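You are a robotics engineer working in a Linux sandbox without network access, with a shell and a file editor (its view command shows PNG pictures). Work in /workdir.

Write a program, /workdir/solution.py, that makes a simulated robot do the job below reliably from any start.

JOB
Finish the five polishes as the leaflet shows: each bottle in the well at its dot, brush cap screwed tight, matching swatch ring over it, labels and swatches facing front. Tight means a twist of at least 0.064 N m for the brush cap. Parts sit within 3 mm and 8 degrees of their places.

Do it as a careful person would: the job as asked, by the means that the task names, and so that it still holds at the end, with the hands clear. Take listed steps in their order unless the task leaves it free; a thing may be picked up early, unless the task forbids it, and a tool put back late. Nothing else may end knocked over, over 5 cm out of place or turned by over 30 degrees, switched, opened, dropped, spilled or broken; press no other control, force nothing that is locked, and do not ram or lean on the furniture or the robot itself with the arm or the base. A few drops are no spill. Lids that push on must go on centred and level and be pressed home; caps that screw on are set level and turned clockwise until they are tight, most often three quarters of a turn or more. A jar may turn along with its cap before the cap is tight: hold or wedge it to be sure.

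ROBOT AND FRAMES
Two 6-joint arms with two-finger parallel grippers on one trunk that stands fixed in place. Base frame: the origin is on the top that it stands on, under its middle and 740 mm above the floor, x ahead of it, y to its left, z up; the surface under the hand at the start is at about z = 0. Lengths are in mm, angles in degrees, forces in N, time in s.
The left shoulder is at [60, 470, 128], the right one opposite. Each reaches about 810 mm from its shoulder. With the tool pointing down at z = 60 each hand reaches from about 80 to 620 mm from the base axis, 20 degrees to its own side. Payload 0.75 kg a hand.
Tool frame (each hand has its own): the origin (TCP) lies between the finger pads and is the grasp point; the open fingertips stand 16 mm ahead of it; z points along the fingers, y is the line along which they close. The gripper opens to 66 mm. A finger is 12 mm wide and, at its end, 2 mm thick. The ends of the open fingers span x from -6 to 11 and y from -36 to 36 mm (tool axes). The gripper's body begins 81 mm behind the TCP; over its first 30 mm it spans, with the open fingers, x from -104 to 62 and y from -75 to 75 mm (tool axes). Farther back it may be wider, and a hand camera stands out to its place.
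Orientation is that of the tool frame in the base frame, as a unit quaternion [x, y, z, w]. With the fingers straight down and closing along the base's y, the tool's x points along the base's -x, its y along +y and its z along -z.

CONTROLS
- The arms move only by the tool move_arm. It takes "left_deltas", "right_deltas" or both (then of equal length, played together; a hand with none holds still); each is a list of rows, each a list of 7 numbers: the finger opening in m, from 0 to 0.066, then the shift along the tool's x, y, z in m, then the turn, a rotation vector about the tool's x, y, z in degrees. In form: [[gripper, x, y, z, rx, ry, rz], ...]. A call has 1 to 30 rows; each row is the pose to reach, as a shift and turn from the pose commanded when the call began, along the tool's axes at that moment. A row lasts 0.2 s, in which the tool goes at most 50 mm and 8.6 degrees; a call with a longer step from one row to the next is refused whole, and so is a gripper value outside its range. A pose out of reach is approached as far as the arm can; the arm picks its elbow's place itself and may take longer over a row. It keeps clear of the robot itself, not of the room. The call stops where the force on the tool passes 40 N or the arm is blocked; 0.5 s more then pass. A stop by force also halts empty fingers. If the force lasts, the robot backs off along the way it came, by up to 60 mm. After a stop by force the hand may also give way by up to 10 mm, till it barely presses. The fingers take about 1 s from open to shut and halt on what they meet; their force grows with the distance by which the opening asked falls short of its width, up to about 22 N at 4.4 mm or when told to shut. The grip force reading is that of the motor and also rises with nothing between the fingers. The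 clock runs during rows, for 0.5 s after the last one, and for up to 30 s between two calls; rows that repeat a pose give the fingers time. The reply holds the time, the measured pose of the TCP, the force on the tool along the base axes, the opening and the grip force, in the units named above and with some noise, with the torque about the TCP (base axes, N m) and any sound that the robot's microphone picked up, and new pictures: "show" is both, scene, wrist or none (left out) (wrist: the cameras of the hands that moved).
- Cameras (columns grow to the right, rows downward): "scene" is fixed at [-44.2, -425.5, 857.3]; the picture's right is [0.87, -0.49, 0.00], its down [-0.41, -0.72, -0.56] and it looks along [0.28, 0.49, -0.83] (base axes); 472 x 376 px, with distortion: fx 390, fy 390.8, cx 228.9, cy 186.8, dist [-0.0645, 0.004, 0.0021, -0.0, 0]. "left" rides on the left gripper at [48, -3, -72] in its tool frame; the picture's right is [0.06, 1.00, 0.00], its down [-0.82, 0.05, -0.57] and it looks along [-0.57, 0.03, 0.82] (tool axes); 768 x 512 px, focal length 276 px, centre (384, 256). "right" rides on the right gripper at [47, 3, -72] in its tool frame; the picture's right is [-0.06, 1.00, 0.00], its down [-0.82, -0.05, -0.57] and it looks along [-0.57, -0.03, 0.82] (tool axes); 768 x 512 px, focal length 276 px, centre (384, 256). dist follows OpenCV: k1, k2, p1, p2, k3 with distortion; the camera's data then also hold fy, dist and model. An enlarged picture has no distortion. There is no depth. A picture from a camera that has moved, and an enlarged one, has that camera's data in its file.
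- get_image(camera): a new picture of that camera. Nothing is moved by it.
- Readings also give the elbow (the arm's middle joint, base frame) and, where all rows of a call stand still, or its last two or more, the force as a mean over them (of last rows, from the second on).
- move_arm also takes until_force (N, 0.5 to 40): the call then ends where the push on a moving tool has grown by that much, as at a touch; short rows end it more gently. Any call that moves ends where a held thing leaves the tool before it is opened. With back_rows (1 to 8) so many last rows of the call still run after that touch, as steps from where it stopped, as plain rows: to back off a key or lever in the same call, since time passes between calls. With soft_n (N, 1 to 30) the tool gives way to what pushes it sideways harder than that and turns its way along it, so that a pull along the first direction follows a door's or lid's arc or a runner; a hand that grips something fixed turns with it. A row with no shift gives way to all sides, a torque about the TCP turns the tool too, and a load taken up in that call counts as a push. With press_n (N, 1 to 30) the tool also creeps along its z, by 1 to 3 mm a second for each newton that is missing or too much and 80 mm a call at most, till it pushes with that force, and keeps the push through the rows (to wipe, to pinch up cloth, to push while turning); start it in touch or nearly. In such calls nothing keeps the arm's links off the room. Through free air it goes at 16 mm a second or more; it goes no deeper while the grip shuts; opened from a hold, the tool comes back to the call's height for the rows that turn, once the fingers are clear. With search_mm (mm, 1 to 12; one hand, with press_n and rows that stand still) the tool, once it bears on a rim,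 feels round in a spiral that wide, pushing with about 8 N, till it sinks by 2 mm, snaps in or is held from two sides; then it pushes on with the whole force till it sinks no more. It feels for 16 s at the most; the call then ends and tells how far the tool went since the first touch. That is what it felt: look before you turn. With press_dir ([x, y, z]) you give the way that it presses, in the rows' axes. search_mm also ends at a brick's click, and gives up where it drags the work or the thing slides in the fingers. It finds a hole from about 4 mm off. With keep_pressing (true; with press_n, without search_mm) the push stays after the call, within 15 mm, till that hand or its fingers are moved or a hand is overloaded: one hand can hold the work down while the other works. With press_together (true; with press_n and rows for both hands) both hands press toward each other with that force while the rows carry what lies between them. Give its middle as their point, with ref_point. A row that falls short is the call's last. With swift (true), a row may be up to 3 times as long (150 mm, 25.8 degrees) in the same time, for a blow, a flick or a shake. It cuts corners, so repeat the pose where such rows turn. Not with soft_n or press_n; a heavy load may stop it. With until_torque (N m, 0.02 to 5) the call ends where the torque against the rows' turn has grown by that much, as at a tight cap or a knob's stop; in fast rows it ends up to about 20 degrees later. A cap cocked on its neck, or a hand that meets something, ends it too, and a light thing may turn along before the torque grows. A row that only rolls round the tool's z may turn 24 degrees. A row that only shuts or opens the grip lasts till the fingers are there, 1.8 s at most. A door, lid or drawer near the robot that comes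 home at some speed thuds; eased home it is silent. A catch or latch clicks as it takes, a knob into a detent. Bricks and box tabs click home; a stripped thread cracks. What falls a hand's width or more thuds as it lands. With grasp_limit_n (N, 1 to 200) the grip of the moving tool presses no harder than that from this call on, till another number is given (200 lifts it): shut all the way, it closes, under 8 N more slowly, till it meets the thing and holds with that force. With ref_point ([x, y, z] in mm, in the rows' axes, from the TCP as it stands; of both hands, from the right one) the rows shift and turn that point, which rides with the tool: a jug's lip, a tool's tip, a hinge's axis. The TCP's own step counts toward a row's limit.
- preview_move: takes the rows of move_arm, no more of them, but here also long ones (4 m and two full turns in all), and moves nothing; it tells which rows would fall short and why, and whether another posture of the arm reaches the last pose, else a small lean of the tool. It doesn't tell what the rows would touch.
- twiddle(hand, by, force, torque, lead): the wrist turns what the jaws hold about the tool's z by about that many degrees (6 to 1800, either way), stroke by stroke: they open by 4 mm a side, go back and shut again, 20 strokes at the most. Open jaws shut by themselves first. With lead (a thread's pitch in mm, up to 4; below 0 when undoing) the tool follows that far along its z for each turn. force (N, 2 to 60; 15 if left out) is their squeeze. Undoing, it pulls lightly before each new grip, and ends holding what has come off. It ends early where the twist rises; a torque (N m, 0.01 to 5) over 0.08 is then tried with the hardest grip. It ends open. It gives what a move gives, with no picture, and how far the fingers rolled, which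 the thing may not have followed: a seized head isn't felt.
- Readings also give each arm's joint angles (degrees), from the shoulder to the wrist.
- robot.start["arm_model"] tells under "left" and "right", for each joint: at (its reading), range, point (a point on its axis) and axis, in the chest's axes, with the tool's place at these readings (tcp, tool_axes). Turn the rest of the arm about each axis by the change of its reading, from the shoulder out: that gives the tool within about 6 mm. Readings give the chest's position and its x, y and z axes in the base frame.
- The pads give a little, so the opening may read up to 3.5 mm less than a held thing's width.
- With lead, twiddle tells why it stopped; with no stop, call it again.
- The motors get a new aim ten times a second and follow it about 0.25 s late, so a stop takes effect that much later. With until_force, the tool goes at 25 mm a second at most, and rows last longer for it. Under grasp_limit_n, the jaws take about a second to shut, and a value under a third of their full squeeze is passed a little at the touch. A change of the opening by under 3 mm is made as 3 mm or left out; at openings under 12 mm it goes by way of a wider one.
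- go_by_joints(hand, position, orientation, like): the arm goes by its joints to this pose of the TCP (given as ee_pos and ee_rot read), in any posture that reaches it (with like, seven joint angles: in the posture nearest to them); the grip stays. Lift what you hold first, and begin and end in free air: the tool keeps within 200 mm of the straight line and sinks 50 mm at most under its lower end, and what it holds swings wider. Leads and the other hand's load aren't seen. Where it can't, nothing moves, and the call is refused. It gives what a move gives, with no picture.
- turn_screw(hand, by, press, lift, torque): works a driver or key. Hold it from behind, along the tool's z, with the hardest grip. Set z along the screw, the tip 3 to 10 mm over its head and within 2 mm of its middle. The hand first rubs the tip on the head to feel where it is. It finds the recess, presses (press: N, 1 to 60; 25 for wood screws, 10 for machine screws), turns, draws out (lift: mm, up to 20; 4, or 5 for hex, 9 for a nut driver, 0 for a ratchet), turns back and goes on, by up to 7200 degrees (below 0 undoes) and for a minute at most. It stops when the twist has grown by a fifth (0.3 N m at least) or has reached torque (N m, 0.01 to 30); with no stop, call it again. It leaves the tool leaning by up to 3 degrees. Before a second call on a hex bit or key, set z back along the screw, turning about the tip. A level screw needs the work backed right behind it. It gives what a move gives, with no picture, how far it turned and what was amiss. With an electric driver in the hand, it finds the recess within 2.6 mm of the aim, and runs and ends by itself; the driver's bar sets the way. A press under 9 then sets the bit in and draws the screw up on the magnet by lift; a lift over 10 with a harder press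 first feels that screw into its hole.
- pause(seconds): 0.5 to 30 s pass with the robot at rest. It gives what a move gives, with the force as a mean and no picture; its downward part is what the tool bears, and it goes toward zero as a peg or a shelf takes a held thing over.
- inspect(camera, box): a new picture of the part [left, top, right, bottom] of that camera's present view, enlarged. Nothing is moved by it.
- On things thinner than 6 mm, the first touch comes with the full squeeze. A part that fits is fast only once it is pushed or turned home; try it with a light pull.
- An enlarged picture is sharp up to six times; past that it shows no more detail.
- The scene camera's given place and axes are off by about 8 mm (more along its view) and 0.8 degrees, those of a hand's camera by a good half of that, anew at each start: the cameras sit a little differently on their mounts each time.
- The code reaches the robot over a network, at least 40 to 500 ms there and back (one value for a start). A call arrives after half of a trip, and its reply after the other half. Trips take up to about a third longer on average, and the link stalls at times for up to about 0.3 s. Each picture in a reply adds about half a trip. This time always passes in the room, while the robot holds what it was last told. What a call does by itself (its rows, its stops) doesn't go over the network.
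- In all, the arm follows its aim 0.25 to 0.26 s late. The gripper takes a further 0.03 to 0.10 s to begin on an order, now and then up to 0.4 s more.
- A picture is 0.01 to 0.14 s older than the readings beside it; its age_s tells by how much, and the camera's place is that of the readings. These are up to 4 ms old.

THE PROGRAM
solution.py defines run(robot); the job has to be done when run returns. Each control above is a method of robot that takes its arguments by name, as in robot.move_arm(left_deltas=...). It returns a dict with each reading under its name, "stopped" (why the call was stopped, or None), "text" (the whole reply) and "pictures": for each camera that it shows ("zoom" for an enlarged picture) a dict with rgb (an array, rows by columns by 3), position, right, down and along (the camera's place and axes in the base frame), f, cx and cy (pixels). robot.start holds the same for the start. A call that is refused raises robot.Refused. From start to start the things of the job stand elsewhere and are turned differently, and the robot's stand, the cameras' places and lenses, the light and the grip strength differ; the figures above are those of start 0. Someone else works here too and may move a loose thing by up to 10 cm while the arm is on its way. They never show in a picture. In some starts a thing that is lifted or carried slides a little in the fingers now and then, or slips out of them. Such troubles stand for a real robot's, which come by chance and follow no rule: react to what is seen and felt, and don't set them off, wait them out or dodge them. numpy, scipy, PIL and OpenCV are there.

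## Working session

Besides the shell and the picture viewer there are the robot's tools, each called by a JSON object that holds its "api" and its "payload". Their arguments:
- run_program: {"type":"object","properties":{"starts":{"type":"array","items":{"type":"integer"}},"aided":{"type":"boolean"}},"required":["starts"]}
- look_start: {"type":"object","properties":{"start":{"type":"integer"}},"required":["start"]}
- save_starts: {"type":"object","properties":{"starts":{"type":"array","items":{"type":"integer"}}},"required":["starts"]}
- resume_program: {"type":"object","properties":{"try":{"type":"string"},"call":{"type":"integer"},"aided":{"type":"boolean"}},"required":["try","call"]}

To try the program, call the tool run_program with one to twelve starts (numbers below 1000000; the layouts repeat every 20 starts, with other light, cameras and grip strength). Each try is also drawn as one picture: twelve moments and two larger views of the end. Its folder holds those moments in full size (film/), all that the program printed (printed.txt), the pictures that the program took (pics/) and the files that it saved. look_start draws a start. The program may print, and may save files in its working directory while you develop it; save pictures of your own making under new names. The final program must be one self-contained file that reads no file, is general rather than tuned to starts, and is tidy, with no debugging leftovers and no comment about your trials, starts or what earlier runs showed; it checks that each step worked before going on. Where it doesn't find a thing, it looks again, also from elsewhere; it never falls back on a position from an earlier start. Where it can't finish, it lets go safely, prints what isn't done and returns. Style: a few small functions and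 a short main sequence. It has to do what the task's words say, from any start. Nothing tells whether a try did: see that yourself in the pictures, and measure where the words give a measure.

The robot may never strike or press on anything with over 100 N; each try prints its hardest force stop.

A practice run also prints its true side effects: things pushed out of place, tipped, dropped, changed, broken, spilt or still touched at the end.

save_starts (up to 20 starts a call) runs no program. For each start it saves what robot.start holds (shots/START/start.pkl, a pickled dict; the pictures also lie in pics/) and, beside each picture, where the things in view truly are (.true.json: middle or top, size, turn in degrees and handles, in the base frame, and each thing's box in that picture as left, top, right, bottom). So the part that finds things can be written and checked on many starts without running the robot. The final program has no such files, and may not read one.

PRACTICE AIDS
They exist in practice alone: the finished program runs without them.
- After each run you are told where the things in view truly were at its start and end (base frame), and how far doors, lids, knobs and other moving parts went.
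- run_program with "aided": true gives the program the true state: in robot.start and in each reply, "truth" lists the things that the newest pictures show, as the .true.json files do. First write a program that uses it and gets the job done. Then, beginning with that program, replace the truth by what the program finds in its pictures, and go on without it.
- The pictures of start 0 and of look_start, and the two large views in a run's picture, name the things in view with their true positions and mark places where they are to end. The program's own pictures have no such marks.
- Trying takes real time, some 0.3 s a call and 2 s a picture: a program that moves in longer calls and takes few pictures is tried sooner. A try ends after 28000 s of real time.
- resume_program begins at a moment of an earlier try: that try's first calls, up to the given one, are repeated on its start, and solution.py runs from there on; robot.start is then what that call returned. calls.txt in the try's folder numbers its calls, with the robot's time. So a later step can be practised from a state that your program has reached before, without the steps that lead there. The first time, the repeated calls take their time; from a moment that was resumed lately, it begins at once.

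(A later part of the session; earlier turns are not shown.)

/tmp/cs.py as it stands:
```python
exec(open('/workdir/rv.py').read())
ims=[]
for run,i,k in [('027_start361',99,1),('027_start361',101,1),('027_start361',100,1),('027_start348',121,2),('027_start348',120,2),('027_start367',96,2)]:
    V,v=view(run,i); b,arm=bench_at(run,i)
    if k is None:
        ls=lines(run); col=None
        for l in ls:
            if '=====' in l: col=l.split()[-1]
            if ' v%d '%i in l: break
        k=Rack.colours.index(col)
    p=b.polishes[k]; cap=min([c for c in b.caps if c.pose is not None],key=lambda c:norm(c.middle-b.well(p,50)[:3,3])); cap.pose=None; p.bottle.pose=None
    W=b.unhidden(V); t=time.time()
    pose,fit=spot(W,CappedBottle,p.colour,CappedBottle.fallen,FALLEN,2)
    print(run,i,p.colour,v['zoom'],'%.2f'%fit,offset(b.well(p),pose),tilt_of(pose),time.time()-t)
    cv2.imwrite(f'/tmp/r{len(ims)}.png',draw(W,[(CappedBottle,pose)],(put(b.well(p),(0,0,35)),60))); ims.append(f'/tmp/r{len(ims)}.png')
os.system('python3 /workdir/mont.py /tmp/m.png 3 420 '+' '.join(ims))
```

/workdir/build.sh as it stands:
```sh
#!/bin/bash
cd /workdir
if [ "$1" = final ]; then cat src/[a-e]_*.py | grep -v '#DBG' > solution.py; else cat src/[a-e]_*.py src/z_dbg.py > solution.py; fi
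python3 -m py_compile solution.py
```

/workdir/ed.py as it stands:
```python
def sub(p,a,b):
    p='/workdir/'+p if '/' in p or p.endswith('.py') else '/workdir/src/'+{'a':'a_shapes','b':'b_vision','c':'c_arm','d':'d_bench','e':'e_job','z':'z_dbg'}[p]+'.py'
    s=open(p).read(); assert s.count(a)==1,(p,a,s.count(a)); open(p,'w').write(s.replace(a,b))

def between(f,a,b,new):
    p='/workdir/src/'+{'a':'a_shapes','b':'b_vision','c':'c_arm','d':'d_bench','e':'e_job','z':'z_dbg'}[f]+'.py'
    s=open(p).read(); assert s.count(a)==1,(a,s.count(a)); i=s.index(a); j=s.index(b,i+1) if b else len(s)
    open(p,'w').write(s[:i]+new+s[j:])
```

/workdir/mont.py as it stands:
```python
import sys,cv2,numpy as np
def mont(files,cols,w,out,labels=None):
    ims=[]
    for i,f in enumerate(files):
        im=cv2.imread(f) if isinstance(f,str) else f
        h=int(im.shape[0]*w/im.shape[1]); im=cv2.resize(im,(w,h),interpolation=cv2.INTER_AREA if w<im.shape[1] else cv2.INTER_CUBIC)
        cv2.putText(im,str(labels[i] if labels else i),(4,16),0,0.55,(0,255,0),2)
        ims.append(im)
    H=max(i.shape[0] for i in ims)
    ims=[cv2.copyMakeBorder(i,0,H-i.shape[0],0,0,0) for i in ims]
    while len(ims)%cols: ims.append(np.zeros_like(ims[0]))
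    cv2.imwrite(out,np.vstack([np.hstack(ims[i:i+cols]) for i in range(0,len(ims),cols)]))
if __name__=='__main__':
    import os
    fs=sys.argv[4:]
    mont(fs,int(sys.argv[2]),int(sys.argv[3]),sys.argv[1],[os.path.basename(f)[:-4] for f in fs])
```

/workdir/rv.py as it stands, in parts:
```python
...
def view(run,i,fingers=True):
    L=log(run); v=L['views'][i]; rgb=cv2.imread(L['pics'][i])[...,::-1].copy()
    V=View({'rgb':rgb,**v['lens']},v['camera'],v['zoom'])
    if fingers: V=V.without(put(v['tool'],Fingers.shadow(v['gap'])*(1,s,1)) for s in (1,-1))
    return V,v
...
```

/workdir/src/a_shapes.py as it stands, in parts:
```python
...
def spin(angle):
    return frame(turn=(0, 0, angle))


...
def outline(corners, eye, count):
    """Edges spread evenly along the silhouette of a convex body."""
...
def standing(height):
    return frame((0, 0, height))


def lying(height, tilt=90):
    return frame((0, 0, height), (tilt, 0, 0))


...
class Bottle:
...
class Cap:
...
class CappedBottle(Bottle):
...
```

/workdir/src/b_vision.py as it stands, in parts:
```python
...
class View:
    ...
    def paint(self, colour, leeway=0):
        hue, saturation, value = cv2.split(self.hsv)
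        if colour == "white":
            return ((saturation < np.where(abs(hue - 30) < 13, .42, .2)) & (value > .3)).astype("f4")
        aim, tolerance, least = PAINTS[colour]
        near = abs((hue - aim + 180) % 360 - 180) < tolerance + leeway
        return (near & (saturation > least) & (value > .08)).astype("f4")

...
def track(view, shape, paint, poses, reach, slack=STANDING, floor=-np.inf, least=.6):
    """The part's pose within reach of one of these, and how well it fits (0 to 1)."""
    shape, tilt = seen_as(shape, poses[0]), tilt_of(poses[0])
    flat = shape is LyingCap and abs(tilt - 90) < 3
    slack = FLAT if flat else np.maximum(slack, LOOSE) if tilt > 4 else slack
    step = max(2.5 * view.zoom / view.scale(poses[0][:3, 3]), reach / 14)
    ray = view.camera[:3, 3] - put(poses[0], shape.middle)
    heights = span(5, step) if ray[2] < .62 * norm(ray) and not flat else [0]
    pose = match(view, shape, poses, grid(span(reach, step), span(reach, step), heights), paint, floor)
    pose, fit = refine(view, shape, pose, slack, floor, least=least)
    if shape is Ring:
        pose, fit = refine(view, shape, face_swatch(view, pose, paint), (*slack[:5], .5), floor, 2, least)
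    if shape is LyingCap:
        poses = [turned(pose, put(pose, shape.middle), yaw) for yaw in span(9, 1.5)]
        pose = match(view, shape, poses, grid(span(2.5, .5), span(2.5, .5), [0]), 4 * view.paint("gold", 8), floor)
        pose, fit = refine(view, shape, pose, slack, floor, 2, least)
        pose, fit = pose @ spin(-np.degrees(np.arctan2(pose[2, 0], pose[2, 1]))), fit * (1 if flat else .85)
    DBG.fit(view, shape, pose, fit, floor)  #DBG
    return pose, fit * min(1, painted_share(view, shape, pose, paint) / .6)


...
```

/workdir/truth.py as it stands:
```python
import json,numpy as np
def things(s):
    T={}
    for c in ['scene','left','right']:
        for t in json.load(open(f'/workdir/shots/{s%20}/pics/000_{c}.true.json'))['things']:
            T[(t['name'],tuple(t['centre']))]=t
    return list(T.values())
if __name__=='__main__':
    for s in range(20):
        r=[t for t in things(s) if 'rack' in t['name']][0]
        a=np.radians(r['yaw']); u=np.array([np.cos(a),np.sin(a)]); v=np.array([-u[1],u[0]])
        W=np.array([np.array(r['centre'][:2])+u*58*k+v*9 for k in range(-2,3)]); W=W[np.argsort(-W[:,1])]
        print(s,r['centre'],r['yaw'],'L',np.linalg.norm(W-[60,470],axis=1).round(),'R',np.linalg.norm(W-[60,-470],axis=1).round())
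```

View /tmp/m.png

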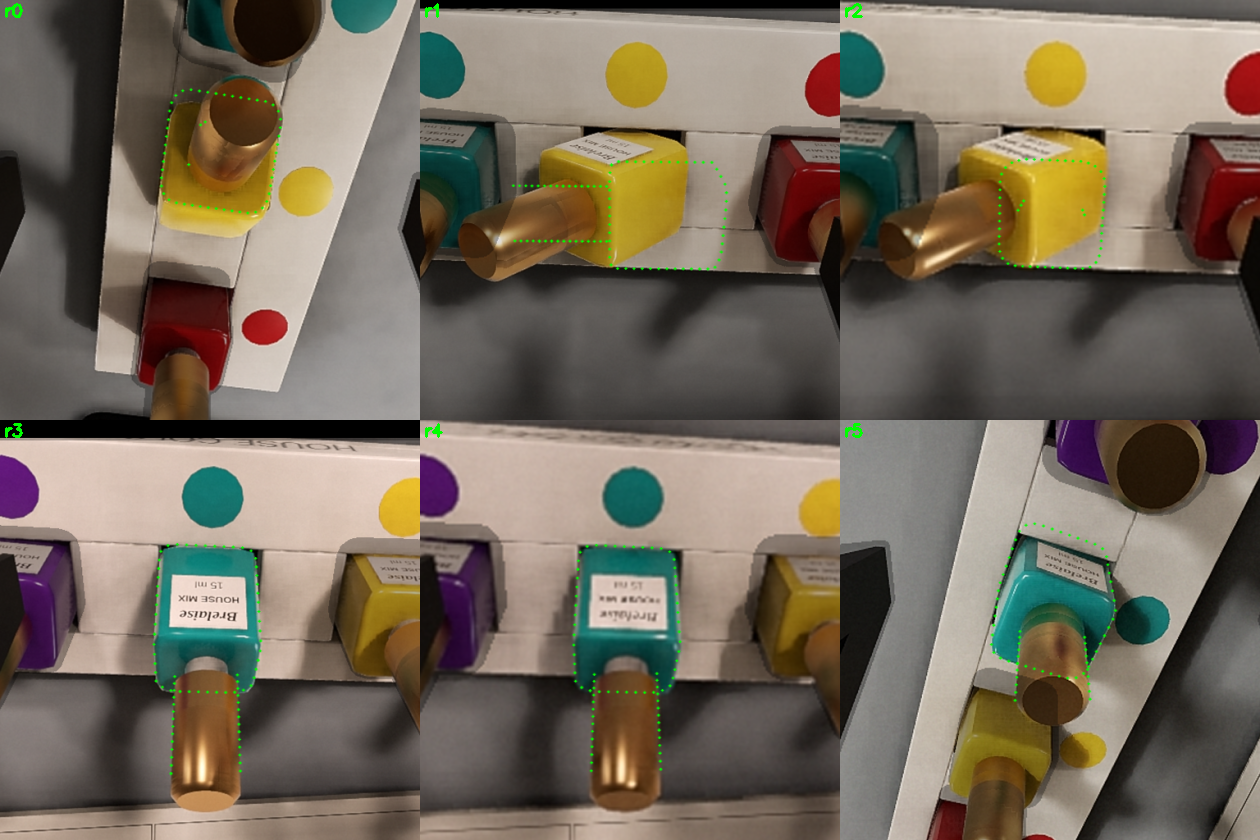

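```bash
cd /workdir && python3 - <<'E'
from ed import sub, between
sub('a',"lying(6, 17), lying(6, 17) @ spin(45)]","lying(6, 17), lying(6, 17) @ spin(45), lying(16, 28)]")
between('a','class CappedBottle','class Ring:','''class CappedBottle(Bottle):
    solids = Bottle.body, Cap.body + (0, 0, Bottle.height + 2)
    corners = np.vstack(solids)

    @staticmethod
    def edges(eye):
        return np.vstack([outline(solid, eye, 50) for solid in CappedBottle.solids])


''')
E
python3 /tmp/cs.py
```

```text
027_start361 99 yellow 2.0 0.59 [ 20.71   0.09   9.32  22.33 -23.08 -87.44] 29.16237130414679 3.5070648193359375
027_start361 101 yellow 2.5 0.57 [-31.31   8.66  13.83  64.91  77.66  65.11] 93.54657332587318 3.0294950008392334
027_start361 100 yellow 1 0.57 [-3.91 -3.1  15.56 23.75 18.3  92.95] 26.567968723097867 3.1294031143188477
027_start348 121 teal 2.5 0.77 [  1.29  -3.92   6.24  -1.53  36.14 175.37] 23.516055752988944 3.2279489040374756
027_start348 120 teal 1 0.71 [   2.09   -6.89   12.17   -1.62  -43.16 -163.4 ] 29.68131305565999 2.5908944606781006
027_start367 96 teal 2.0 0.82 [ 0.89 -0.16  0.55 -0.17  0.91 -3.37] 0.9929900707044897 2.768925428390503
```

View /tmp/m.png

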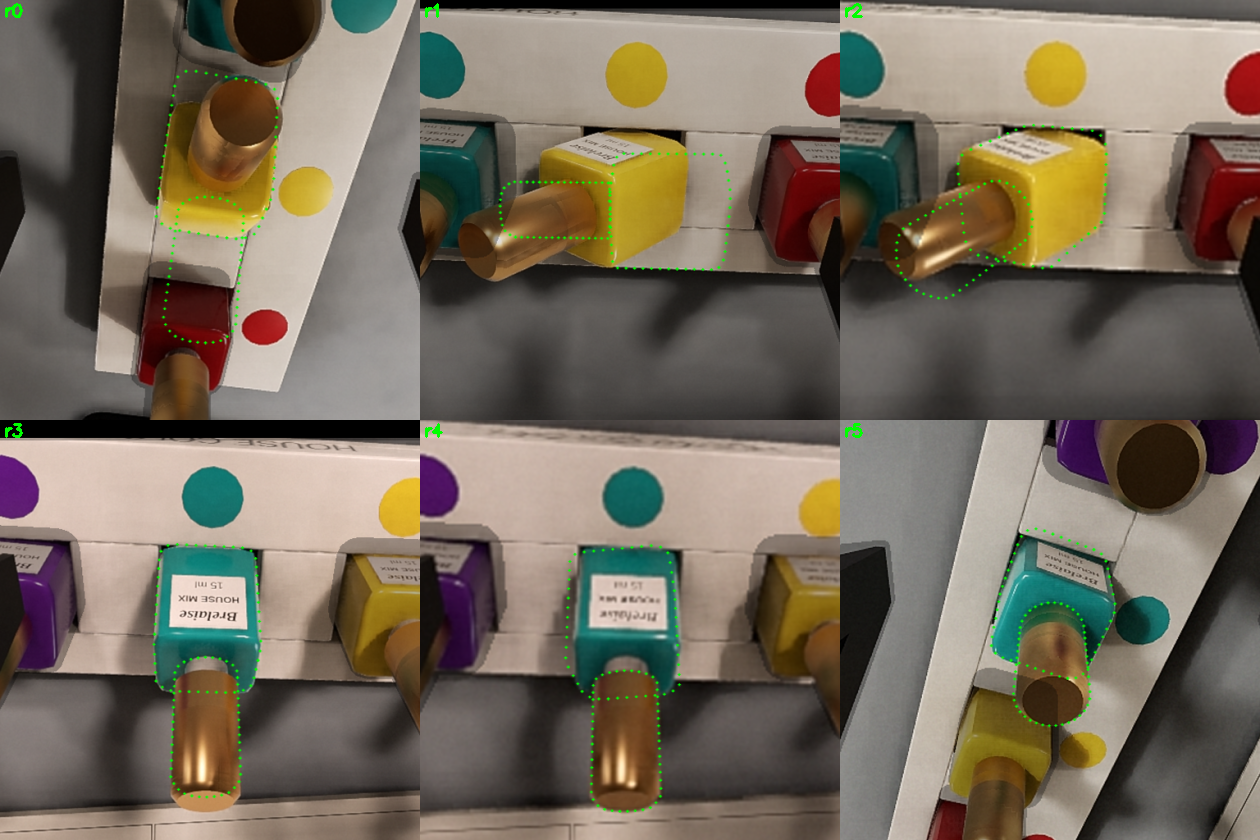

